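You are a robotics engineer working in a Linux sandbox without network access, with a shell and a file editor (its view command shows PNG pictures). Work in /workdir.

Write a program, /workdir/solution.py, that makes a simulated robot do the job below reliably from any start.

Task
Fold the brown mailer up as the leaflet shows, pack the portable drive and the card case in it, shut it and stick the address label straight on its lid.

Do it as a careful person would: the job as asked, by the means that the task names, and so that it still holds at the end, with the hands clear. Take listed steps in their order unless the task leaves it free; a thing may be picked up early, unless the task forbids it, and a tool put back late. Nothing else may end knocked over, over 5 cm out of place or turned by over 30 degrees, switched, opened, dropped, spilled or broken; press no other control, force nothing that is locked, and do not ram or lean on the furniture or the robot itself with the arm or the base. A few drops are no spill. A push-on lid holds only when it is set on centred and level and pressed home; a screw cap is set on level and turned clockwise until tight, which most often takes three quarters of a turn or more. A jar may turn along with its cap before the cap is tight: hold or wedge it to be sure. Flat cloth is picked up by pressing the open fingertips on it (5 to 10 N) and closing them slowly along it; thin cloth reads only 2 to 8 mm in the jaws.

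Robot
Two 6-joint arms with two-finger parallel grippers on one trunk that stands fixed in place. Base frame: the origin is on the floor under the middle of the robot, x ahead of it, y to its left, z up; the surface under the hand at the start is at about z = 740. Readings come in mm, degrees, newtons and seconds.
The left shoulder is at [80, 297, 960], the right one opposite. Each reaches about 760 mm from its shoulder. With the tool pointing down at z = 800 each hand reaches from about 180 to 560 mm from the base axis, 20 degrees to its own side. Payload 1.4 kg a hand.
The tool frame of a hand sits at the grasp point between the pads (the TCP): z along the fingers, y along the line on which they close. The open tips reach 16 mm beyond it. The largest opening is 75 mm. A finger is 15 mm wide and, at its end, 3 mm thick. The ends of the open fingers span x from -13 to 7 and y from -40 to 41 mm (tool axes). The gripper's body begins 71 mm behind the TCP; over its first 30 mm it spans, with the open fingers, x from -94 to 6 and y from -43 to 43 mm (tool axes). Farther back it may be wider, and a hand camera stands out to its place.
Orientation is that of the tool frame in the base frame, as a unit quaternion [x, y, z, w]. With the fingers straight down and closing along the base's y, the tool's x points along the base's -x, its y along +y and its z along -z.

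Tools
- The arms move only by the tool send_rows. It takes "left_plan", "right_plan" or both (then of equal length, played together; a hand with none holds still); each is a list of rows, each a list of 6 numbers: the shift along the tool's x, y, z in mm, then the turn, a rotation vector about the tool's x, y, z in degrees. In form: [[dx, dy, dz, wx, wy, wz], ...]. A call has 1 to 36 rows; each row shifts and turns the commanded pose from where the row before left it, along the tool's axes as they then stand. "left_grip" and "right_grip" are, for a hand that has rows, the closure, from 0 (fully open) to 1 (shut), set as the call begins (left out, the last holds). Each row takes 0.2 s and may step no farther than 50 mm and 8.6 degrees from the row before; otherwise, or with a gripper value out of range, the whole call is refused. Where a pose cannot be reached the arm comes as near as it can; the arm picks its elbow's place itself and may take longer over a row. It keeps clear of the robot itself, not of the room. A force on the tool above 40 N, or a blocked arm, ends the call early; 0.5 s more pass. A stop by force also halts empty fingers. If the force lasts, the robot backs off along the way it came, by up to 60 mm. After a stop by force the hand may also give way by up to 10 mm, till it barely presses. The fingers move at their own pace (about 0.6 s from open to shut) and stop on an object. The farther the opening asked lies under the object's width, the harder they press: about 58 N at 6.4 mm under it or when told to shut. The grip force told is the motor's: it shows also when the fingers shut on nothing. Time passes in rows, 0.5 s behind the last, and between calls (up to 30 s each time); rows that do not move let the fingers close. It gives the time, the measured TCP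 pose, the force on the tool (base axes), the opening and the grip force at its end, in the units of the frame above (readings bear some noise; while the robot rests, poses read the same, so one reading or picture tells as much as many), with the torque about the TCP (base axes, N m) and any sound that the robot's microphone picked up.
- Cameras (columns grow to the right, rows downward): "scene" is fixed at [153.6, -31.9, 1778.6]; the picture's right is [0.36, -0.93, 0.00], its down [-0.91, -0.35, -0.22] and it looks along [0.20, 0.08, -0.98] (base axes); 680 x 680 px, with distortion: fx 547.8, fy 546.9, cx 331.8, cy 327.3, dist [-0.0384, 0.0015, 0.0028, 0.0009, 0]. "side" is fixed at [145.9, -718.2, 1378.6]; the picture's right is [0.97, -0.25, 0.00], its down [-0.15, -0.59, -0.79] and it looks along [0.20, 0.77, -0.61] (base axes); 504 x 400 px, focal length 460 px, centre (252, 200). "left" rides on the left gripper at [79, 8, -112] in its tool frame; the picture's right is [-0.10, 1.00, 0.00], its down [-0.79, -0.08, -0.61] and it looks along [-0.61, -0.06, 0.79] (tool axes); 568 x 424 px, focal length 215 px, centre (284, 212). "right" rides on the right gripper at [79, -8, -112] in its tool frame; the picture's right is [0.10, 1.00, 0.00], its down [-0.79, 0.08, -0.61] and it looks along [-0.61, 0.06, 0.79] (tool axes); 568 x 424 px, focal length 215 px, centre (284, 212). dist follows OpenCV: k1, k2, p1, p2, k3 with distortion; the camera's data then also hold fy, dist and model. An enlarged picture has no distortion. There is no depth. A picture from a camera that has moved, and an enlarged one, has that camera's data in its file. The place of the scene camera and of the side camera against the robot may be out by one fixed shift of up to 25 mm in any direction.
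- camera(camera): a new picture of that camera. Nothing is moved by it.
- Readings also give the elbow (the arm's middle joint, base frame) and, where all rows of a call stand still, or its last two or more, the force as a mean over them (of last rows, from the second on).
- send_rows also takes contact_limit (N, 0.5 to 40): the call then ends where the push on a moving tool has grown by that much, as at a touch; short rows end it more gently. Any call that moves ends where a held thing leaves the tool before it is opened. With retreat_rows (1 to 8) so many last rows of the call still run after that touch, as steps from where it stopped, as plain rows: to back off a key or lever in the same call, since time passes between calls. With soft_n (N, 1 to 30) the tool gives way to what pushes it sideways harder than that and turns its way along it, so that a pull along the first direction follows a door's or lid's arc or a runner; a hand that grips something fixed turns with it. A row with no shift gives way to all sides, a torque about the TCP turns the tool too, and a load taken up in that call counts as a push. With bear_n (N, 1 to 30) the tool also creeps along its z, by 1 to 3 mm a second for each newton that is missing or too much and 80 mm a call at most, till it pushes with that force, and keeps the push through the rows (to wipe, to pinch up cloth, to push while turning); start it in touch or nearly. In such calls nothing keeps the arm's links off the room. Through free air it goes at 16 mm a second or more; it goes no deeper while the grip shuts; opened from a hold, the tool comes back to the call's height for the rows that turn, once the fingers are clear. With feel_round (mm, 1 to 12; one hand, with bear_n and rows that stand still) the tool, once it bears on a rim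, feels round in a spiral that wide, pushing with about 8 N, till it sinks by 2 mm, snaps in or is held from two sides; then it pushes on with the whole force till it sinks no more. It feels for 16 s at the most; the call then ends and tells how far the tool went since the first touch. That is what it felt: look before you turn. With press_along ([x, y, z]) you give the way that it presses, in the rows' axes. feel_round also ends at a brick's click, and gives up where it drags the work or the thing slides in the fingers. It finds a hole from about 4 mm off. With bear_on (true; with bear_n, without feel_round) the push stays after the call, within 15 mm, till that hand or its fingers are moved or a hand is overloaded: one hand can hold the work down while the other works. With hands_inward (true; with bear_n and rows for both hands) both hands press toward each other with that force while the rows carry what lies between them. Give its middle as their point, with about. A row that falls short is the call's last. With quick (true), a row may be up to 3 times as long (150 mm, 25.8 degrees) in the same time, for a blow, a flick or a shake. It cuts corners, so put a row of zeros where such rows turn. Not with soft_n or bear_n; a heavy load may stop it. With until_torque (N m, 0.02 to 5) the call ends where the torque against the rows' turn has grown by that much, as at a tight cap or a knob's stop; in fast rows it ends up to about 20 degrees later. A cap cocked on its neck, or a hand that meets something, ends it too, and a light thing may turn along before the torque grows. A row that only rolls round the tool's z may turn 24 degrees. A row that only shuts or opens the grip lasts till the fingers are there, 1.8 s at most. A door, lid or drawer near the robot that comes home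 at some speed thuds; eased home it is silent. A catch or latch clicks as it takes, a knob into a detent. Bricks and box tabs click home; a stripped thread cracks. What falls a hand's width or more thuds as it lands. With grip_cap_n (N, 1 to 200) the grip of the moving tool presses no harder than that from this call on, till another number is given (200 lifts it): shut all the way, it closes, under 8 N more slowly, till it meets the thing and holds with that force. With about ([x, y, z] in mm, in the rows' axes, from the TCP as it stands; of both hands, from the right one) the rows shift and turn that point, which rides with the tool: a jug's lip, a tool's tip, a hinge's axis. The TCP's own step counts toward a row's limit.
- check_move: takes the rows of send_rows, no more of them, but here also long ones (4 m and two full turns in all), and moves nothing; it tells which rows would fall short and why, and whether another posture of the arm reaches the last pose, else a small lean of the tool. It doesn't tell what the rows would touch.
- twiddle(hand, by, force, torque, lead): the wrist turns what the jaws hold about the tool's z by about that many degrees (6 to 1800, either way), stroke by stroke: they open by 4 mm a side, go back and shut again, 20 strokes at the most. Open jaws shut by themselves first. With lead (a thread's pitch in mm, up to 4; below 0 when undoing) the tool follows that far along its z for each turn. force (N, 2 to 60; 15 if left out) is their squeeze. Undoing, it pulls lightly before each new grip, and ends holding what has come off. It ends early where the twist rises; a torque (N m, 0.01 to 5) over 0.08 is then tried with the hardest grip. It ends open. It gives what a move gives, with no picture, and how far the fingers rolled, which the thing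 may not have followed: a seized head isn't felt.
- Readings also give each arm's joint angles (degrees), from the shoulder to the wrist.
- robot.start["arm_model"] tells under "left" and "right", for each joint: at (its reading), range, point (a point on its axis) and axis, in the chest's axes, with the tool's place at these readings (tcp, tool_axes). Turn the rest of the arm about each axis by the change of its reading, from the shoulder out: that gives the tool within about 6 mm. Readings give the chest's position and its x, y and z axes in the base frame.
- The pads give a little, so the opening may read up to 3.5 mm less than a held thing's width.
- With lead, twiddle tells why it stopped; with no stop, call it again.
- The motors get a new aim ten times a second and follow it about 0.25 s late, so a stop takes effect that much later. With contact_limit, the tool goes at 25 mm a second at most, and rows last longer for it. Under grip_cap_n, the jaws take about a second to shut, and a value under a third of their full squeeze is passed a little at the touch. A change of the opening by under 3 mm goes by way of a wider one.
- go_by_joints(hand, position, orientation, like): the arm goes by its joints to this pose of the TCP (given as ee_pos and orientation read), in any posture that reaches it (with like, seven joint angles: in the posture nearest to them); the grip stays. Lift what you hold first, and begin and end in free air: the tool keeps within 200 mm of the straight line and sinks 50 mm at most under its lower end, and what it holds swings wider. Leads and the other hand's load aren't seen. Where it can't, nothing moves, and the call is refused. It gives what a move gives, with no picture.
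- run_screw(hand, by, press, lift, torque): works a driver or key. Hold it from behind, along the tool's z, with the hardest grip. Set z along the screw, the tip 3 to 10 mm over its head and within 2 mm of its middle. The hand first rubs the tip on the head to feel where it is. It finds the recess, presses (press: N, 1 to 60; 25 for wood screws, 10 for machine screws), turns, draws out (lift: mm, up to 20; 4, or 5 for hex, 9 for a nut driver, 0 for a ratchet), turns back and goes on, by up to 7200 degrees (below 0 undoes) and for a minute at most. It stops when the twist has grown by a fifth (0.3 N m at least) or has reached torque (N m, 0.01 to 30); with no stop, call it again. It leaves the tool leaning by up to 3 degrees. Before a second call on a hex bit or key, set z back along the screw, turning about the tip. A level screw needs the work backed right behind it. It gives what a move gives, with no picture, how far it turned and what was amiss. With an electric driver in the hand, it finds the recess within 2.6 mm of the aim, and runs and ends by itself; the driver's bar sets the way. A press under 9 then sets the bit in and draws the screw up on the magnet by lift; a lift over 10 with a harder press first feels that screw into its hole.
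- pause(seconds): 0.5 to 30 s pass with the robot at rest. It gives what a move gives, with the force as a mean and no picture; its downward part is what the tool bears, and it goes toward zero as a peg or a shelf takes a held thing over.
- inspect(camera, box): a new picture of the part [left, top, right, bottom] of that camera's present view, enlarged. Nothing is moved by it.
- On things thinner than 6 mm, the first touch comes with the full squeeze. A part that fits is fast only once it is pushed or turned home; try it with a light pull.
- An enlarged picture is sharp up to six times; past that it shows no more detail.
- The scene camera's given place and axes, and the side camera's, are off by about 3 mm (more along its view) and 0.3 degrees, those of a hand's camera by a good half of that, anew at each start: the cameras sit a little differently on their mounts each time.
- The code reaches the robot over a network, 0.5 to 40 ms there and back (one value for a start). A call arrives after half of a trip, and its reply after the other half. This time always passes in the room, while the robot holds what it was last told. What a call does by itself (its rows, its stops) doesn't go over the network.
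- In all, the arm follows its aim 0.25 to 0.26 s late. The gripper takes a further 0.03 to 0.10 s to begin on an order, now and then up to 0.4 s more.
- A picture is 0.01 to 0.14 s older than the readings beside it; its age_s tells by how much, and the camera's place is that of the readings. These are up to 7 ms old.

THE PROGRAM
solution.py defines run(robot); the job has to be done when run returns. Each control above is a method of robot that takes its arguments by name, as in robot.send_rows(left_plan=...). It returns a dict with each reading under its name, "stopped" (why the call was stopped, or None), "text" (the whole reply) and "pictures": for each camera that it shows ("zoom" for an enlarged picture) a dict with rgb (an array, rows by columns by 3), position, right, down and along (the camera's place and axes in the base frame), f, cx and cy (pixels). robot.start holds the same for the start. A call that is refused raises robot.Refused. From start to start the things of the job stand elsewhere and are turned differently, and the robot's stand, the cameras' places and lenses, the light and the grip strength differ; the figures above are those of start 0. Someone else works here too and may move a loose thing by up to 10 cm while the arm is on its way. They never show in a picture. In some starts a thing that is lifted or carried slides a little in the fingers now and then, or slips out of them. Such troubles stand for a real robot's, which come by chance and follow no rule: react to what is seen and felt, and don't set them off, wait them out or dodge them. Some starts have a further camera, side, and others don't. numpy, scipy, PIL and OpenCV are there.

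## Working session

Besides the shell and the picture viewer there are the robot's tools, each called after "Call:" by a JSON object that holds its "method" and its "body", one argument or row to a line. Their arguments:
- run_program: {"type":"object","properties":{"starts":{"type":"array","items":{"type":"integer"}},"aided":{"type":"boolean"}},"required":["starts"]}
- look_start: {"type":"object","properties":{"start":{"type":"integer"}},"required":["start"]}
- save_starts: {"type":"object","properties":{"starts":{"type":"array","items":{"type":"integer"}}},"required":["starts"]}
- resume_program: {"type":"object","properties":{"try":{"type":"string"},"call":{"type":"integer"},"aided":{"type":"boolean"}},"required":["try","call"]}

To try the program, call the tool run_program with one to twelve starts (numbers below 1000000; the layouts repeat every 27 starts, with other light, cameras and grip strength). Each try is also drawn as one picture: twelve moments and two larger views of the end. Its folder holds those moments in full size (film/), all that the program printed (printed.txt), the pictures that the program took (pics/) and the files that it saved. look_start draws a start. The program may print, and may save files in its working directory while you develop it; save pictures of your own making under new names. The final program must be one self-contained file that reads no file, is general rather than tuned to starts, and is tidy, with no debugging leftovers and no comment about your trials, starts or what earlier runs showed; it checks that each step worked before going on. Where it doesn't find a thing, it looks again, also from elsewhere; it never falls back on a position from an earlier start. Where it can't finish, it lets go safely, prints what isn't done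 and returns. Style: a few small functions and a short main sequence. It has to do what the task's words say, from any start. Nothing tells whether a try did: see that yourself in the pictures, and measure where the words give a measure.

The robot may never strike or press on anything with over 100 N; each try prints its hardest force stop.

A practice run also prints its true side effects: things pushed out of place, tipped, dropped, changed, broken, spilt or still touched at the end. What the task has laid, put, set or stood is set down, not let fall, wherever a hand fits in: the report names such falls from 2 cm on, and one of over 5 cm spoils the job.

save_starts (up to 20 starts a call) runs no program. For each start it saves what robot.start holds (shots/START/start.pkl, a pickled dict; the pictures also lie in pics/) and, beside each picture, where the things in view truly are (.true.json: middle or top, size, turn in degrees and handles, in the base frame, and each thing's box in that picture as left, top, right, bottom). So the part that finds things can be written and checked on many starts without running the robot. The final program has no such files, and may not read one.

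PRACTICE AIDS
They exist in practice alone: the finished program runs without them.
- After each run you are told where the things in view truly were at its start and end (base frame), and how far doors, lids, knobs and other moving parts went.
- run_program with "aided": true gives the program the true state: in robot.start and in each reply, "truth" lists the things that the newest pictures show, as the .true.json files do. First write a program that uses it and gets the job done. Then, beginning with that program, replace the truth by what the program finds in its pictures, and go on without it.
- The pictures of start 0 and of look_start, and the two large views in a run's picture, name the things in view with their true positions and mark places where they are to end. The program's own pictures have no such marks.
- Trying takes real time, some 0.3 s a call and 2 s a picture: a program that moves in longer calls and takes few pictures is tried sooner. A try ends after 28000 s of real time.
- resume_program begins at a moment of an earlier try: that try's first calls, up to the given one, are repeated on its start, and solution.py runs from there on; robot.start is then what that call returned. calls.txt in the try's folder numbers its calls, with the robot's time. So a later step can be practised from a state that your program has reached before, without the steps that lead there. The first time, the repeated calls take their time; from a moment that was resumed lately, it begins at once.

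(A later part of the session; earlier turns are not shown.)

```bash
cd /workdir && cat dev/a_geom.py dev/b_see.py dev/c_arm.py
```

```text
"""Folds a roll-end mailer, packs it, shuts it and labels it. Units: mm, degrees, newtons."""
from itertools import accumulate, product

import cv2
import numpy as np
from scipy.linalg import block_diag
from scipy.spatial.transform import Rotation

# ---------------------------------------------------------------- frames

X, Y, Z = np.eye(3)
TABLE = 740.0
SIDE = {"left": 1, "right": -1}
HAND = {1: "left", -1: "right"}
DOWN = np.diag([-1.0, 1.0, -1.0])


def vec(*values):
    return np.array(values, float)


def unit(v):
    return v / np.maximum(np.linalg.norm(v, axis=-1, keepdims=True), 1e-9)


def sind(a):
    return np.sin(np.radians(a))


def cosd(a):
    return np.cos(np.radians(a))


def wrap(a, period=360.0):
    return (a + period / 2) % period - period / 2


def turn(vector):
    """Rotation matrix of a rotation vector."""
    return cv2.Rodrigues(np.radians(np.asarray(vector, float)))[0]


def turn_of(R):
    return np.degrees(Rotation.from_matrix(R[:3, :3]).as_rotvec())


def pose(p=(0, 0, 0), R=np.eye(3)):
    T = np.eye(4)
    T[:3, :3], T[:3, 3] = R, p
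    return T


def inv(T):
    return pose(-T[:3, :3].T @ T[:3, 3], T[:3, :3].T)


def apply(T, points):
    return np.asarray(points, float) @ T[:3, :3].T + T[:3, 3]


def about(point, vector):
    R = turn(vector)
    return pose(point - R @ point, R)


def on_table(x, y, heading):
    return pose((x, y, TABLE), turn(Z * heading))


def heading_of(T):
    return np.degrees(np.arctan2(T[1, 0], T[0, 0]))


# ---------------------------------------------------------------- the mailer's pattern
# Mailer frame: origin under the middle of the floor, x toward the lid, y to the left, z up.

HALF = 1.25
DEPTH, WIDTH, HEIGHT = 61.5, 98.3, 63.0
EAR, WING, LID = 95.0, 87.2, 120.0


def mirrored(half):
    return half + [(x, -y) for x, y in half[::-1]]


def pattern():
    """Each panel's parent, a point on its crease, the crease's axis and its outline when flat."""
    panels = {
        "floor": (None, (0, 0), X, mirrored([(-DEPTH, WIDTH), (DEPTH, WIDTH)])),
        "front": ("floor", (-DEPTH, 0), Y,
                  mirrored([(-113, 0.1), (-116, 7.5), (-123.7, 10.5), (-123.7, EAR), (-DEPTH, EAR)])),
        "back": ("floor", (DEPTH, 0), -Y, mirrored([(DEPTH, EAR), (124.6, EAR)])),
        "lid": ("back", (124.6, 0), -Y, mirrored([(124.6, WING), (244.6, WING)])),
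        "flap": ("lid", (244.6, 0), -Y,
                 mirrored([(244.6, 83), (279, 83), (287.5, 81.3), (294.6, 76.6), (299.3, 69.4), (301, 61)])),
    }
    ear = [(64.5, EAR), (64.5, 147.5), (68.3, 151.5), (106, 151.5), (119.5, 126), (121.7, EAR)]
    wing = [(127.5, WING), (128.6, 95), (133, 104.5), (140, 114), (150, 123), (162, 131.5), (178, 141.2),
            (218.6, 141.2), (238, WING)]

    def strip(*half):
        return list(half) + [(-x, y) for x, y in half[::-1]]

    sided = {
        "front ear": ("front", EAR, [(-x, y) for x, y in ear]),
        "back ear": ("back", EAR, ear),
        "wing": ("lid", WING, wing),
        "outer": ("floor", WIDTH, strip((61, WIDTH), (62.7, 104), (62.7, 161.3))),
        "top": ("outer", 161.3, strip((58.5, 161.3), (58.3, 168))),
        "inner": ("top", 168, strip((58.3, 168), (55.3, 228.3), (44, 228.3), (42, 231.5), (22, 231.5), (20, 228.3))),
    }
    for s in (1, -1):
        for name, (parent, crease, outline) in sided.items():
            panels[name, s] = (parent if parent in panels else (parent, s), (0, s * crease), s * X,
                               [(x, s * y) for x, y in outline])
    return {name: (parent, vec(*crease, HALF), axis, np.array([(x, y, HALF) for x, y in outline]))
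            for name, (parent, crease, axis, outline) in panels.items()}


PANELS = pattern()


def folded(angles):
    """Pose of each panel in the mailer frame for these crease angles."""
    poses = {None: np.eye(4)}
    for name, (parent, crease, axis, _) in PANELS.items():
        poses[name] = poses[parent] @ about(crease, axis * angles.get(name, 0.0))
    return poses


def inside(outline, points):
    a, b = outline[:, None, :2], np.roll(outline, 1, 0)[:, None, :2]
    x, y = points[:, 0], points[:, 1]
    spans = (a[..., 1] > y) != (b[..., 1] > y)
    cut = a[..., 0] + (y - a[..., 1]) * (b[..., 0] - a[..., 0]) / (b[..., 1] - a[..., 1] + 1e-12)
    return (spans & (x < cut)).sum(0) % 2 == 1


def rim_samples(outline, spacing=5.0):
    """Points along an outline, and the outward direction at each."""
    ahead = np.roll(outline, -1, 0)
    sense = np.sign(np.cross(outline, ahead)[:, 2].sum())
    points, outward = [], []
    for a, b in zip(outline, ahead):
        n = int(np.linalg.norm(b - a) / spacing)
        points += [a + (b - a) * (i + 0.5) / n for i in range(n)]
        outward += [sense * np.cross(unit(b - a), Z)] * n
    return np.array(points), np.array(outward)


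RIMS = {name: rim_samples(panel[3]) for name, panel in PANELS.items()}


def covered(poses, eye, points, before=np.inf, skip=None):
    """Which rays from the eye through the points meet a panel (with before: that far ahead of the point)."""
    hit = np.zeros(len(points), bool)
    reach = np.linalg.norm(points - eye, axis=1)
    for name, panel in PANELS.items():
        if name != skip:
            T = inv(poses[name])
            e, p = apply(T, eye), apply(T, points)
            t = (HALF - e[2]) / (p[:, 2] - e[2] + 1e-9)
            near = (t > 0) & (((1 - t) * reach > before) | np.isinf(before))
            hit |= near & inside(panel[3], e + t[:, None] * (p - e))
    return hit


# ---------------------------------------------------------------- pictures

class View:
    """A picture with its camera; self.T places the camera in the base frame."""

    def __init__(self, picture):
        self.rgb = picture["rgb"]
        axes = np.stack([picture["right"], picture["down"], picture["along"]], 1)
        self.T = pose(picture["position"], Rotation.from_matrix(axes).as_matrix())
        self.f = vec(picture["f"], picture.get("fy", picture["f"]))
        self.centre = vec(picture["cx"], picture["cy"]) - 0.5
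        self.dist = picture.get("dist", np.zeros(5))
        self.log = np.log(cv2.GaussianBlur(self.rgb.astype(np.float32), (0, 0), 0.7) + 6)
        self.warmth = self.log[..., 0] - self.log[..., 2]
        self.clear = np.ones(self.rgb.shape[:2], np.float32)

    def pixels(self, seen):
        """Pixels of points given in the camera's own frame."""
        x, y = (seen[..., i] / np.maximum(seen[..., 2], 1.0) for i in (0, 1))
        k1, k2, p1, p2, k3 = self.dist
        r = np.minimum(x * x + y * y, 2.0)
        gain = 1 + k1 * r + k2 * r ** 2 + k3 * r ** 3
        bent = [x * gain + 2 * p1 * x * y + p2 * (r + 2 * x * x), y * gain + p1 * (r + 2 * y * y) + 2 * p2 * x * y]
        return np.stack(bent, -1) * self.f + self.centre

    def project(self, points):
        return self.pixels(apply(inv(self.T), points))

    def hide(self, parts, margin):
        """Marks the pixels that these convex parts cover as not to be trusted."""
        for part in parts:
            seen = apply(inv(self.T), part)
            if (seen[:, 2] > 20).sum() > 2:
                hull = cv2.convexHull(np.clip(self.pixels(seen[seen[:, 2] > 20]), -5e3, 5e3).astype(np.int32))
                cv2.fillConvexPoly(self.clear, hull, 0)
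                cv2.polylines(self.clear, [hull], True, 0, 2 * margin)

    def sample(self, image, pixels):
        grid = np.clip(pixels, -1e4, 1e4).astype(np.float32)
        return cv2.remap(image, grid[..., 0], grid[..., 1], cv2.INTER_LINEAR, borderValue=0)


def outline_points(angles, eye):
    """The points of the mailer's outline as seen from the eye: (panel, points when flat, outward directions)."""
    poses, parts = folded(angles), []
    for name, (points, outward) in RIMS.items():
        T = poses[name]
        rays = unit(points - apply(inv(T), eye))
        across = unit(np.cross(rays, np.cross(Z, outward)))
        across *= np.sign(np.sum(across * outward, 1))[:, None]
        edge = points + HALF * np.sign(across[:, 2:]) * Z
        free = ~covered(poses, eye, apply(T, edge + 4 * across))
        free &= covered(poses, eye, apply(T, edge - 4 * across))
        if free.any():
            parts.append((name, edge[free], across[free]))
    return parts


def place_parts(parts, angles, offset=0.0):
    poses = folded(angles)
    return np.vstack([apply(poses[name], edge + offset * across) for name, edge, across in parts])


def find_edges(view, at, normal, span):
    """Along each normal: how far off the step from card to no card lies, and whether there is one."""
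    steps = np.arange(-span - 2, span + 2.01, 0.5)
    line = at[:, None] + steps[:, None] * normal[:, None]
    profile = view.sample(view.warmth, line)
    drop = profile[:, :-8] - profile[:, 8:]
    drop[(drop > 1.3)] = 0
    best = np.argmax(drop * (1 - 0.3 * np.abs(steps[4:-4]) / span), 1)
    rows = np.arange(len(at))[:, None]
    window = profile[rows, best[:, None] + np.arange(9)]
    slope = np.maximum(window[:, :-1] - window[:, 1:], 0) ** 2 + 1e-12
    shift = steps[best] + 0.25 + 0.5 * (slope @ np.arange(8)) / slope.sum(1)
    visible = view.sample(view.clear, line).min(1) > 0.99
    return shift, visible & (drop[rows[:, 0], best] > 0.2), visible


def fit_outline(views, model, prior, spans, start):
    """Fits model(x) -> (the mailer's pose in each camera, crease angles) to the outline; x has mean 0 and this prior.

    Returns x, its covariance and the share of the outline in view that was found where the model has it."""
    x, firmness = np.array(start, float), np.linalg.inv(prior)
    for span in spans:
        places, angles = model(x)
        matches, in_view = [], 0
        for view, T in zip(views, places):
            parts = outline_points(angles, inv(T)[:3, 3])
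            at = view.pixels(apply(T, place_parts(parts, angles)))
            normal = unit(view.pixels(apply(T, place_parts(parts, angles, 1.0))) - at)
            shift, good, visible = find_edges(view, at, normal, span)
            matches.append((view, parts, good, normal, np.sum(at * normal, 1) + shift))
            in_view += visible.sum()

        def misses(y):
            places, angles = model(y)
            return np.concatenate([(np.sum(v.pixels(apply(T, place_parts(parts, angles))) * normal, 1) - aim)[good]
                                   for (v, parts, good, normal, aim), T in zip(matches, places)])

        miss = misses(x)
        J = np.stack([(misses(x + 0.1 * d) - miss) / 0.1 for d in np.eye(len(x))], 1)
        step = np.zeros(len(x))
        for scale in (span / 2, span / 3, span / 4, span / 4):
            weight = 0.5 / (1 + ((miss + J @ step) / scale) ** 2) ** 2
            information = J.T @ (weight[:, None] * J) + firmness
            step = -np.linalg.solve(information, J.T @ (weight * miss) + firmness @ x)
        x = x + step
    return x, np.linalg.inv(information), np.sum(np.abs(miss + J @ step) < 1.2) / max(in_view, 20)


# ---------------------------------------------------------------- the arms

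WRIST = vec(44.1, 0, 166.3)
TIP = vec(0, 0, 16)
AXES = (2, 1, 1, 1, 0, 2)
STIFFNESS = vec(250, 450, 300, 18, 14, 7) * 1000 * np.radians(1) ** 2
LIMITS = np.array([(-140, 140), (-88, 118), (16, 175), (-88, 88), (-88, 88), (-118, 118)], float)


def hand(x, y, z, heading=0.0, lean_x=0.0, lean_y=0.0):
    """A tool pose by its fingertips' place, the heading of the fingers' broad side and the hand's lean."""
    R = turn((-lean_y, lean_x, 0)) @ turn(Z * heading) @ DOWN
    return pose(vec(x, y, z) - R @ TIP, R)


def hand_values(T):
    up = -T[:3, 2]
    lean = unit(up[:2]) * np.degrees(np.arccos(np.clip(up[2], -1, 1)))
    return vec(*apply(T, TIP), heading_of(turn((lean[1], -lean[0], 0)) @ T[:3, :3] @ DOWN), *lean)


def joints_for(s, T):
    """Joint angles (azimuth, shoulder, elbow, pitch, yaw, roll) that put hand s at the poses T."""
    wrist = T[:, :3, 3] - T[:, :3, :3] @ WRIST - vec(60, 300 * s, 960)
    azimuth = np.degrees(np.arctan2(wrist[:, 1], wrist[:, 0]))
    M = Rotation.from_euler("z", -azimuth[:, None], degrees=True).as_matrix() @ T[:, :3, :3]
    pitch = np.degrees(np.arctan2(M[:, 0, 2], M[:, 2, 2])) % 360
    yaw = -np.degrees(np.arcsin(np.clip(M[:, 1, 2], -1, 1)))
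    roll = np.degrees(np.arctan2(M[:, 1, 0], M[:, 1, 1]))
    out, up = np.hypot(wrist[:, 0], wrist[:, 1]) - 20 - 74 * sind(pitch), wrist[:, 2] - 74 * cosd(pitch)
    reach = np.hypot(out, up)
    bend = np.degrees(np.arccos(np.clip((reach ** 2 - 264 ** 2 - 252.25 ** 2) / (2 * 264 * 252.25), -1, 1)))
    shoulder = np.degrees(np.arctan2(out, up) - np.arctan2(252.25 * sind(bend), 264 + 252.25 * cosd(bend)))
    elbow = bend + 13.76 - np.maximum(reach - 516.25, 0)
    return np.stack([azimuth, shoulder, elbow, pitch - shoulder - bend - 13.76, yaw, roll], 1)


def joint_room(s, T):
    """How far the joints stay from their ends at each of the poses T."""
    q = joints_for(s, np.array(T))
    return np.minimum(q - LIMITS[:, 0], LIMITS[:, 1] - q).min(1)


def joint_frames(s, T):
    q = joints_for(s, T[None])[0]
    steps = [pose((60, 300 * s, 960), turn(Z * q[0])), pose(20 * X, turn(Y * q[1])),
             pose(264 * Z, turn(Y * (q[2] - 13.76))), pose(252.25 * Z, turn(Y * (q[3] + 13.76))),
             pose(74 * Z, turn(X * q[4])), pose(R=turn(Z * q[5]))]
    return list(accumulate(steps, np.matmul))


def twist(axis, point, centre):
    return np.r_[np.radians(np.cross(axis, centre - point)), axis]


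# What an arm's readings may miss: joint offsets, sag, shift and tilt of its mount, shift of its camera.
FAULT_MEAN = {s: np.zeros(19) for s in (1, -1)}
FAULT_SIGMA = np.r_[1, 1, 1, 2, 1.2, 1.5, 0.3, 0.3, 1, 0.5, 0.5, 7, 3, 3, 0.6, 0.8, 1.5, 1.5, 1.5]


def fault_effects(s, T, camera=False):
    """How each fault shifts and turns the tool (or its camera) about the TCP."""
    frames, tcp = joint_frames(s, T), T[:3, 3]
    weight = apply(T, (-54, 0, -126))
    joints = [twist(F[:3, axis], F[:3, 3], tcp) for F, axis in zip(frames, AXES)]
    sag = [j * (np.cross(F[:3, 3] - weight, Z) @ j[3:]) / 100 for F, j in zip(frames[1:], joints[1:])]
    tilt = [twist(axis, frames[0][:3, 3], tcp) for axis in (X, Y)]
    return np.vstack([joints, sag, np.eye(3, 6), tilt, np.c_[T[:3, :3].T * camera, np.zeros((3, 3))]]).T


def nudged(T, change, centre):
    return pose(change[:3]) @ about(centre, change[3:]) @ T


def give(s, T, force):
    """How far the command must lie beyond pose T (shift and turn) for the fingertips to push with this force."""
    joints = np.array([twist(F[:3, axis], F[:3, 3], apply(T, TIP)) for F, axis in zip(joint_frames(s, T), AXES)])
    return (joints[:, :3] @ force / STIFFNESS) @ joints


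def corners(x, y, z):
    return np.array(list(product(x, y, z)), float)


def arm_parts(s, T, opening):
    """Corner points of convex parts that together hold the hand and the arm; the first five are the hand's."""
    sections = [(16, -6, 2.5), (-14, -32, 7), (-35, -50, 15), (-52, -95, 23), (-72, -95, 38)]
    parts = []
    for side in (1, -1):
        rings = [corners((6, x), (side * opening / 2, side * (opening / 2 + t)), [z]) for z, x, t in sections]
        parts += [np.vstack(rings[:3]), np.vstack(rings[2:])]
    parts += [corners((-95, 6), (-50, 50), (-71, -101)), corners((-80, -8), (-36, 36), (-101, -200)),
              corners((-10, 80), (-5 + 5 * s, 5 + 5 * s), (-125, -142)),
              corners((72, 103), (8 * s - 14, 8 * s + 14), (-112, -144))]
    frames = joint_frames(s, T)
    links = [apply(F, corners((-r, r + wide), (-r, r), (-r, length + r)))
             for F, r, wide, length in zip(frames[1:], (45, 38, 34), (0, 0, 40), (264, 252, 74))]
    return [apply(T, part) for part in parts] + links


CHEST = corners((-100, 150), (-400, 400), (860, 897))
```

```bash
cd /workdir && cat dev/d_rig.py dev/f_fold.py dev/z_dev.py dev/x3.py build.py
```

```text
# ---------------------------------------------------------------- the robot, and what it believes

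class Stuck(Exception):
    """A step could not be brought to its end."""


FAULTS = {1: slice(0, 19), -1: slice(19, 38), "scene": slice(38, 44), "mailer": slice(44, 47)}


class Rig:
    """Moves the hands to true poses; keeps one Gaussian belief about the arms' faults, the scene camera's
    and the mailer's place, and refines it with every picture."""

    def __init__(self, robot):
        self.robot, self.reply = robot, robot.start
        self.scene = View(robot.start["pictures"]["scene"])
        self.aim = {s: self.reading(s) for s in HAND}
        self.mean = np.r_[FAULT_MEAN[1], FAULT_MEAN[-1], np.zeros(9)]
        self.cov = np.diag(np.r_[FAULT_SIGMA, FAULT_SIGMA, 12, 12, 12, 0.3, 0.3, 0.3, 30, 30, 10] ** 2)
        self.angles = {name: 0.0 for name in PANELS if name != "floor"}

    @property
    def mailer(self):
        return on_table(*self.mean[FAULTS["mailer"]])

    def reading(self, s):
        quaternion = self.reply[HAND[s] + "_orientation"]
        return pose(self.reply[HAND[s] + "_ee_pos"], Rotation.from_quat(quaternion).as_matrix())

    def opening(self, s):
        return self.reply[HAND[s] + "_grip_width"]

    def corrected(self, s, T, sign=1):
        return nudged(T, sign * fault_effects(s, T) @ self.mean[FAULTS[s]], T[:3, 3])

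    def where(self, s):
        return self.corrected(s, self.reading(s))

    def aimed(self, s):
        return self.corrected(s, self.aim[s])

    def at(self, s, x, y, z, heading=0.0, lean_x=0.0, lean_y=0.0):
        """A pose in the mailer's frame, given as for the left hand and mirrored for the right."""
        return self.mailer @ hand(x, s * y, z, s * heading, lean_x, s * lean_y)

    def row_poses(self, paths, step):
        """Poses, row by row, through each hand's waypoints; the hands pass their waypoints together."""
        last = {s: hand_values(self.aim[s]) for s in paths}
        poses = {s: [] for s in paths}
        for i in range(max(map(len, paths.values()))):
            goal = {s: hand_values(self.corrected(s, path[min(i, len(path) - 1)], -1)) for s, path in paths.items()}
            change = np.array([goal[s] - last[s] for s in paths])
            turning = np.hypot(change[:, 3], np.linalg.norm(change[:, 4:], axis=1)).max()
            n = int(max(np.linalg.norm(change[:, :3], axis=1).max() / step, turning / 6.5)) + 1
            for s in paths:
                poses[s] += [hand(*values) for values in np.linspace(last[s], goal[s], n + 1)[1:]]
            last = goal
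        return poses

    def move(self, paths, step=40, grip=None, wait=0):
        """Takes each hand along its path in rows of this many mm, after setting its grip."""
        poses = self.row_poses(paths, step)
        for s in paths:
            poses[s] += [poses[s][-1]] * wait
            if joint_room(s, poses[s]).min() < 0:
                raise Stuck(f"a pose lies beyond the {HAND[s]} arm's reach")
        for first in range(0, len(poses[s]), 36):
            orders = {}
            for s in paths:
                way = [self.aim[s]] + poses[s][first:first + 36]
                rows = [inv(a) @ b for a, b in zip(way, way[1:])]
                orders[HAND[s] + "_plan"] = [np.r_[row[:3, 3], turn_of(row)].tolist() for row in rows]
                self.aim[s] = way[-1]
                if grip is not None:
                    orders[HAND[s] + "_grip"] = float(grip)
            self.reply = self.robot.send_rows(**orders)
            if self.reply["stopped"] or "out of reach" in self.reply["text"]:
                self.aim.update({s: self.reading(s) for s in paths})
                raise Stuck(self.reply["stopped"] or "a hand fell short of its aim")

    def grip(self, s, closure):
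        self.move({s: [self.aimed(s)]}, grip=closure, wait=4)

    def touch(self, s, T, start=7.0, lowest=-9.0):
        """Lowers the hand from above T till it bears on something. Returns T at the height of that touch."""
        for height in np.arange(start, lowest, -2.0):
            self.move({s: [pose(height * Z) @ T]}, step=15)
            if self.reply[HAND[s] + "_wrist_force"][2] > 4.5:
                break
        return pose((self.where(s)[2, 3] - T[2, 3]) * Z) @ T

    def pushing(self, s, T, force):
        """The aim that presses the fingertips, held at T, with this force (mailer's axes, mirrored for the right)."""
        return nudged(T, give(s, T, self.mailer[:3, :3] @ (vec(1, s, 1) * force)), apply(T, TIP))

    def view(self, camera, centre=None, radius=300):
        """A new picture: of a hand's camera, or of the scene camera enlarged round a point."""
        if camera in HAND:
            view = View(self.robot.camera(camera=HAND[camera])["pictures"][HAND[camera]])
        else:
            centre = apply(self.mailer, (60, 0, 40)) if centre is None else centre
            half = radius * self.scene.f[0] / np.linalg.norm(centre - self.scene.T[:3, 3])
            middle = np.clip(self.scene.project(centre), half, np.array(self.scene.rgb.shape[1::-1]) - half)
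            box = np.r_[middle - half, middle + half].round().astype(int).tolist()
            view = View(self.robot.inspect(camera="scene", box=box)["pictures"]["zoom"])
        view.camera, view.read = camera, view.T
        view.centre_of_turn = (self.reading(camera) if camera in HAND else view.T)[:3, 3]
        view.effects = np.zeros((6, len(self.mean)))
        view.effects[:, FAULTS[camera]] = fault_effects(camera, self.reading(camera), True) if camera in HAND else np.eye(6)
        view.T = nudged(view.read, view.effects @ self.mean, view.centre_of_turn)
        for s in HAND:
            parts = arm_parts(s, self.where(s), self.opening(s))
            view.hide(parts[:6] if s == camera else parts, 5)
        view.hide([CHEST], 5)
        return view

    def look(self, cameras, moved=3.0, bent=(), guesses=({},)):
        """Fits the mailer to new pictures. It may have moved by so much, and the bent creases may be far off
        their last angle or one of the guesses. Returns the share of its outline that was found."""
        views = [self.view(camera) for camera in cameras]
        self.cov[FAULTS["mailer"], FAULTS["mailer"]] += np.diag([moved, moved, moved / 3]) ** 2
        H = np.vstack([view.effects for view in views] + [np.eye(len(self.mean))[FAULTS["mailer"]]])
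        play = [vec(0.8, 0.8, 0.8, 0.35, 0.35, 0.25) * (1 if c in HAND else 0.05) for c in cameras]
        spread = H @ self.cov @ H.T + np.diag(np.r_[np.concatenate(play), 0, 0, 0] ** 2)
        prior = block_diag(spread, np.diag([12.0 if name in bent else 1.0 for name in self.angles]) ** 2)
        expected, n = H @ self.mean, len(H)
        fits = []
        for guess in guesses:
            angles = {**self.angles, **guess}

            def model(x):
                z = expected + x[:n]
                places = [inv(nudged(v.read, z[6 * i:6 * i + 6], v.centre_of_turn)) @ on_table(*z[-3:])
                          for i, v in enumerate(views)]
                return places, {name: angle + change for (name, angle), change in zip(angles.items(), x[n:])}

            x, cov, share = fit_outline(views, model, prior, (20, 12, 7, 4, 2.5, 2), np.zeros(len(prior)))
            fits.append((share, x[:n], cov[:n, :n], model(x)[1]))
        share, x, cov, angles = max(fits, key=lambda fit: fit[0])
        if share > 0.5:
            gain = self.cov @ H.T @ np.linalg.inv(spread)
            self.mean, self.cov = self.mean + gain @ x, self.cov - gain @ (spread - cov) @ gain.T
            self.angles = angles
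        for view in views:
            view.T = nudged(view.read, view.effects @ self.mean, view.centre_of_turn)
        self.views = views
        return share


# ---------------------------------------------------------------- folding

READY = (-20, 230, 130, -60, 0, 10)
PRESS = 20.0


def go(rig, s, *places, **options):
    rig.move({s: [rig.at(s, *place) for place in places]}, **options)


def raised(T, height):
    return pose(height * Z) @ T


def hold_down(rig, s, x, y, *lean):
    """Pins the card to the table with the shut fingers; returns the pose in which they touch it."""
    go(rig, s, (x, y, 90, *lean), (x, y, 25, *lean), grip=1)
    T = rig.touch(s, rig.at(s, x, y, 3, *lean))
    rig.move({s: [rig.pushing(s, T, -PRESS * Z)]}, step=12)
    return T


def scoop(rig, s, pin, x, crease, edge, lean_x, push):
    """Bends a flat flap up: one pad slides along the table to its edge, pushes on it and takes it along."""
    length = edge - crease

    def pad(angle, out=0.0, up=0.0):
        place = (x, crease + length * cosd(angle) + out, length * sind(angle) + up)
        return rig.at(s, *place, 0, lean_x, 14) @ pose((0, -15 * s, 0))

    rig.move({s: [pad(0, 6, 100), pad(0, 6, 20)]}, grip=0.6)
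    level = (rig.touch(s, pad(0, 6, 2)) - pad(0, 6))[2, 3]
    counter = {-s: [rig.pushing(-s, pin, (0, -push / 2, -PRESS))]}
    rig.move({s: [rig.pushing(s, pad(0, 0, level), (0, -push, -8))], **counter}, step=8)
    rig.move({s: [rig.pushing(s, pad(0, 0, level + 4), (0, -push, 0))]}, step=1.5)
    rig.move({s: [rig.pushing(s, pad(a, 0, level), (0, -push, 2 - a / 12)) for a in (10, 20, 30, 40, 50)]}, step=3.5)
    rig.move({s: [pad(50), pad(40, 20), pad(40, 30, 50)], -s: [rig.pushing(-s, pin, -PRESS * Z)]}, step=15)


# ================================================================ development harness
import pickle, os, glob, time, traceback
np.set_printoptions(precision=1, suppress=True, linewidth=200)
SHORT={'front wall':'front','back wall':'back','lid':'lid','tuck flap':'flap'}
for _s,_n in ((1,'left '),(-1,'right ')):
    SHORT.update({_n+'front ear':('front ear',_s),_n+'back ear':('back ear',_s),_n+'lid wing':('wing',_s),_n+'outer wall':('outer',_s),_n+'wall top':('top',_s),_n+'inner wall':('inner',_s)})
def nm(k): return k if isinstance(k,str) else ''.join(w[0] for w in k[0].split())+('L' if k[1]>0 else 'R')
class Counter:
    def __init__(s,robot,n=0): s.r=robot; s.n=n; s.start=robot.start; s.Refused=robot.Refused; s.truth={}; s.fresh={}; s.log=[]
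    def __getattr__(s,name):
        f=getattr(s.r,name)
        def call(**kw):
            r=f(**kw); s.n+=1
            for l in r.get('text','').split('\n'):
                if name not in ('camera','inspect') and not l.startswith(('time_s','left_','right_','chest','left joints allow','right joints allow','truth')) and 'mean' not in l and l.strip(): print('  TXT',s.n,l[:250])
            if r.get('pictures'):
                for t in r.get('truth',[]): s.truth[t['name']]=t; s.fresh[t['name']]=t
            return r
        return call
def true_angles(d): return {SHORT[k[13:]]:t['now'] for k,t in d.items() if k[13:] in SHORT and 'now' in t}
def report(rig,tag='',share=None):
    R=rig.robot; ta=true_angles(R.fresh); m=R.fresh.get('brown mailer'); R.fresh={}
    keys=[k for k in rig.angles if abs(rig.angles[k])>3 or abs(ta.get(k,0))>3]
    print(R.n,tag,'' if share is None else 'q%.2f'%share,'box',rig.mean[44:47],'' if not m else 'true %.0f %.0f %.0f %.0f t%s'%(*m['centre'],wrap(m['yaw']+90,180),m['tilt']),' '.join('%s=%.0f/%s'%(nm(k),rig.angles[k],'%.0f'%ta[k] if k in ta else '?') for k in keys))
    return ta
def overlay(rig,v,scale=1):
    im=v.rgb[...,::-1].astype(np.float32); im=np.clip(im*110/im.mean(),0,255).astype(np.uint8); raw=im.copy()
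    poses=folded(rig.angles); T=inv(v.T)@rig.mailer
    for n,p in PANELS.items():
        P=apply(T@poses[n],p[3])
        if P[:,2].min()>10: cv2.polylines(im,[(np.clip(v.pixels(P),-5000,5000)*16).astype(np.int32)],True,(0,255,0),1,cv2.LINE_AA,4)
    cs,_=cv2.findContours((v.clear<.5).astype(np.uint8),cv2.RETR_LIST,cv2.CHAIN_APPROX_SIMPLE); cv2.drawContours(im,cs,-1,(0,0,255),1)
    return raw,im
_look=Rig.look
def dev_look(rig,cameras,*a,tag='look',**kw):
    before=(rig.mean.copy(),rig.cov.copy(),dict(rig.angles))
    share=_look(rig,cameras,*a,**kw); fresh=dict(rig.robot.fresh); ta=report(rig,tag+str(list(cameras)),share)
    for v in rig.views:
        raw,im=overlay(rig,v); cv2.imwrite('o%03d_%s.jpg'%(rig.robot.n,v.camera),im); cv2.imwrite('r%03d_%s.jpg'%(rig.robot.n,v.camera),raw)
    if globals().get('CHEAT'): rig.angles.update(ta)
    return share
Rig.look=dev_look
def peek(rig,tag='',cams=('side',),radius=260):
    """picture + truth only"""
    R=rig.robot
    for c in cams:
        if c=='side': im=R.camera(camera='side')['pictures']['side']['rgb']
        elif c=='sidez':
            v=View(pickle.load(open('/workdir/shots/%d/start.pkl'%START,'rb'))['pictures']['side']); C=apply(rig.mailer,(30,0,70)); m=v.project(C); h=radius*v.f[0]/np.linalg.norm(C-v.T[:3,3])
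            im=R.inspect(camera='side',box=[max(0,int(m[0]-h)),max(0,int(m[1]-h*.8)),min(504,int(m[0]+h)),min(400,int(m[1]+h*.8))])['pictures']['zoom']['rgb']
        else: im=rig.view(c,radius=radius).rgb
        im=im[...,::-1].astype(np.float32); cv2.imwrite('r%03d_%s.jpg'%(R.n,c),np.clip(im*110/im.mean(),0,255).astype(np.uint8))
    ta=report(rig,tag); rig.angles.update(ta)
def say(rig,s,tag=''):
    v=hand_values(inv(rig.mailer)@rig.where(s))*[1,s,1,s,1,s]; a=hand_values(inv(rig.mailer)@rig.aimed(s))*[1,s,1,s,1,s]
    print(rig.robot.n,tag,HAND[s][0],'at',v,'lag',a-v,'F',np.array(rig.reply[HAND[s]+'_wrist_force']),'w',rig.opening(s))
def ck(rig,name):
    d={k:v for k,v in rig.__dict__.items() if k not in ('robot','views')}; d['n']=rig.robot.n; d['truth']=rig.robot.truth; d['scene']={k:v for k,v in rig.scene.__dict__.items() if k not in ('log','warmth','clear')}
    pickle.dump(d,open('ck_%s.pkl'%name,'wb')); print('CK',name,rig.robot.n)
def load_rig(robot):
    if not RESUME:
        rig=Rig(Counter(robot)); rig.robot.truth={t['name']:t for t in robot.start.get('truth',[])}; return rig
    d=pickle.load(open(RESUME,'rb')); rig=Rig.__new__(Rig); rig.robot=Counter(robot,d.pop('n')); rig.robot.truth=d.pop('truth'); rig.__dict__.update(d); rig.scene=View.__new__(View); rig.scene.__dict__.update(d['scene']); return rig
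def setup(rig):
    m=rig.robot.truth['brown mailer']; rig.mean[44:47]=m['centre'][0]+3,m['centre'][1]-3,m['yaw']+91
    rig.cov[44:47,44:47]=np.diag([8,8,2.])**2
    rig.move({s:[rig.at(s,*READY)] for s in HAND},grip=1)
    rig.look(['scene'])
    for s in HAND:
        for v in ((-20,120,120,-90,0,25),(70,70,100,0,-25,0),(-10,10,90,-45,0,0),(30,60,90,50,0,10)):
            go(rig,s,v); rig.look([s],moved=0)
        go(rig,s,READY)
    print(rig.mean[:19],rig.mean[19:38],rig.mean[38:44],sep='\n')
def closeup(rig,s,tag,box):
    R=rig.robot; im=R.inspect(camera=HAND[s],box=box)['pictures']['zoom']['rgb'][...,::-1].astype(np.float32)
    cv2.imwrite('r%03d_%s.jpg'%(R.n,tag),np.clip(im*110/im.mean(),0,255).astype(np.uint8)); rig.angles.update(report(rig,tag))
def tr(rig,s,tag,cam=None):
    if globals().get('MOCK'): return
    v=hand_values(inv(rig.mailer)@rig.where(s))*[1,s,1,s,1,s]
    peek(rig,'%s %s F%s'%(tag,v.round().astype(int),np.array(rig.reply[HAND[s]+'_wrist_force']).round().astype(int)),[cam or s])
def run(robot):
    rig=load_rig(robot); s=1
    pin=hold_down(rig,-s,-10,45,-90,-20,30)
    go(rig,s,(0,150,60,0,0,10)); T=rig.touch(s,rig.at(s,0,150,3,0,0,10))
    for f in (0,-3,-6,-9,-12): rig.move({s:[rig.pushing(s,T,(0,f,-8))]},step=6); say(rig,s,'rub %d'%f)
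    rig.move({s:[raised(rig.where(s),60)]})
    def P(t,r,v,lx,ly,f=0): return rig.pushing(s,rig.at(s,DEPTH+r*cosd(t),v,r*sind(t)+4*(t<1),0,lx,ly),(-2*sind(t),-f,2*cosd(t)*(t>1)))
    rig.move({s:[raised(P(0,135,160,-18,48),50),P(0,135,155,-18,48)]},grip=1)
    rig.move({s:[P(0,135,92,-18,48,1),P(5,135,91,-18,48,2.5),P(15,135,90,-15,48,2.5),P(35,135,88,-10,48,2.5),P(60,135,85,-3,48,2.5),P(85,135,82,3,45,2.5)]},step=8); tr(rig,s,'85')
    for t in (70,55,45):
        rig.move({s:[P(t,135,85,-3,48,2)]},step=10); tr(rig,s,str(t))
    rig.move({s:[P(25,130,100,-10,48),P(25,130,190,-10,48)]},step=20); rig.move({-s:[pin,raised(pin,70)]})
    rig.look([s,'scene'],bent=['back','lid',('wing',s)],guesses=({'back':40,('wing',s):25},)); ck(rig,'back1')
    go(rig,s,(0,150,60,0,0,10)); T=rig.touch(s,rig.at(s,0,150,3,0,0,10))
    for d in (0,20,40,20,0): rig.move({s:[rig.pushing(s,pose((0,d,0))@T,(0,0,-20))]},step=6); tr(rig,s,'drag %d'%d)
"""build.py exp [try ck]: development build; build.py final: the program alone"""
import sys,glob,pickle,re
core=''.join(open(f).read() for f in sorted(glob.glob('/workdir/dev/[a-h]_*.py')))
if sys.argv[1]=='final': open('/workdir/solution.py','w').write(core)
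else:
    res=None; start=10
    if len(sys.argv)>3:
        d=glob.glob('/workdir/runs/%03d_*%s'%(int(sys.argv[2].split(':')[0]),(sys.argv[2].split(':')+[''])[1]))[0]; res=f'{d}/ck_{sys.argv[3]}.pkl'; start=int(re.search(r'start(\d+)',d).group(1))
        print('resume',d.split('/')[-1],pickle.load(open(res[:-4]+'.n','rb')) if False else [l for l in open(d+'/printed.txt') if l.startswith('CK '+sys.argv[3]+' ')])
    elif len(sys.argv)>2: start=int(sys.argv[2])
    open('/workdir/solution.py','w').write(core+f'\nRESUME={res!r}\nSTART={start}\nFROM={(sys.argv[3] if res else None)!r}\n'+open('/workdir/dev/z_dev.py').read()+open(f'/workdir/dev/{sys.argv[1]}.py').read())
```

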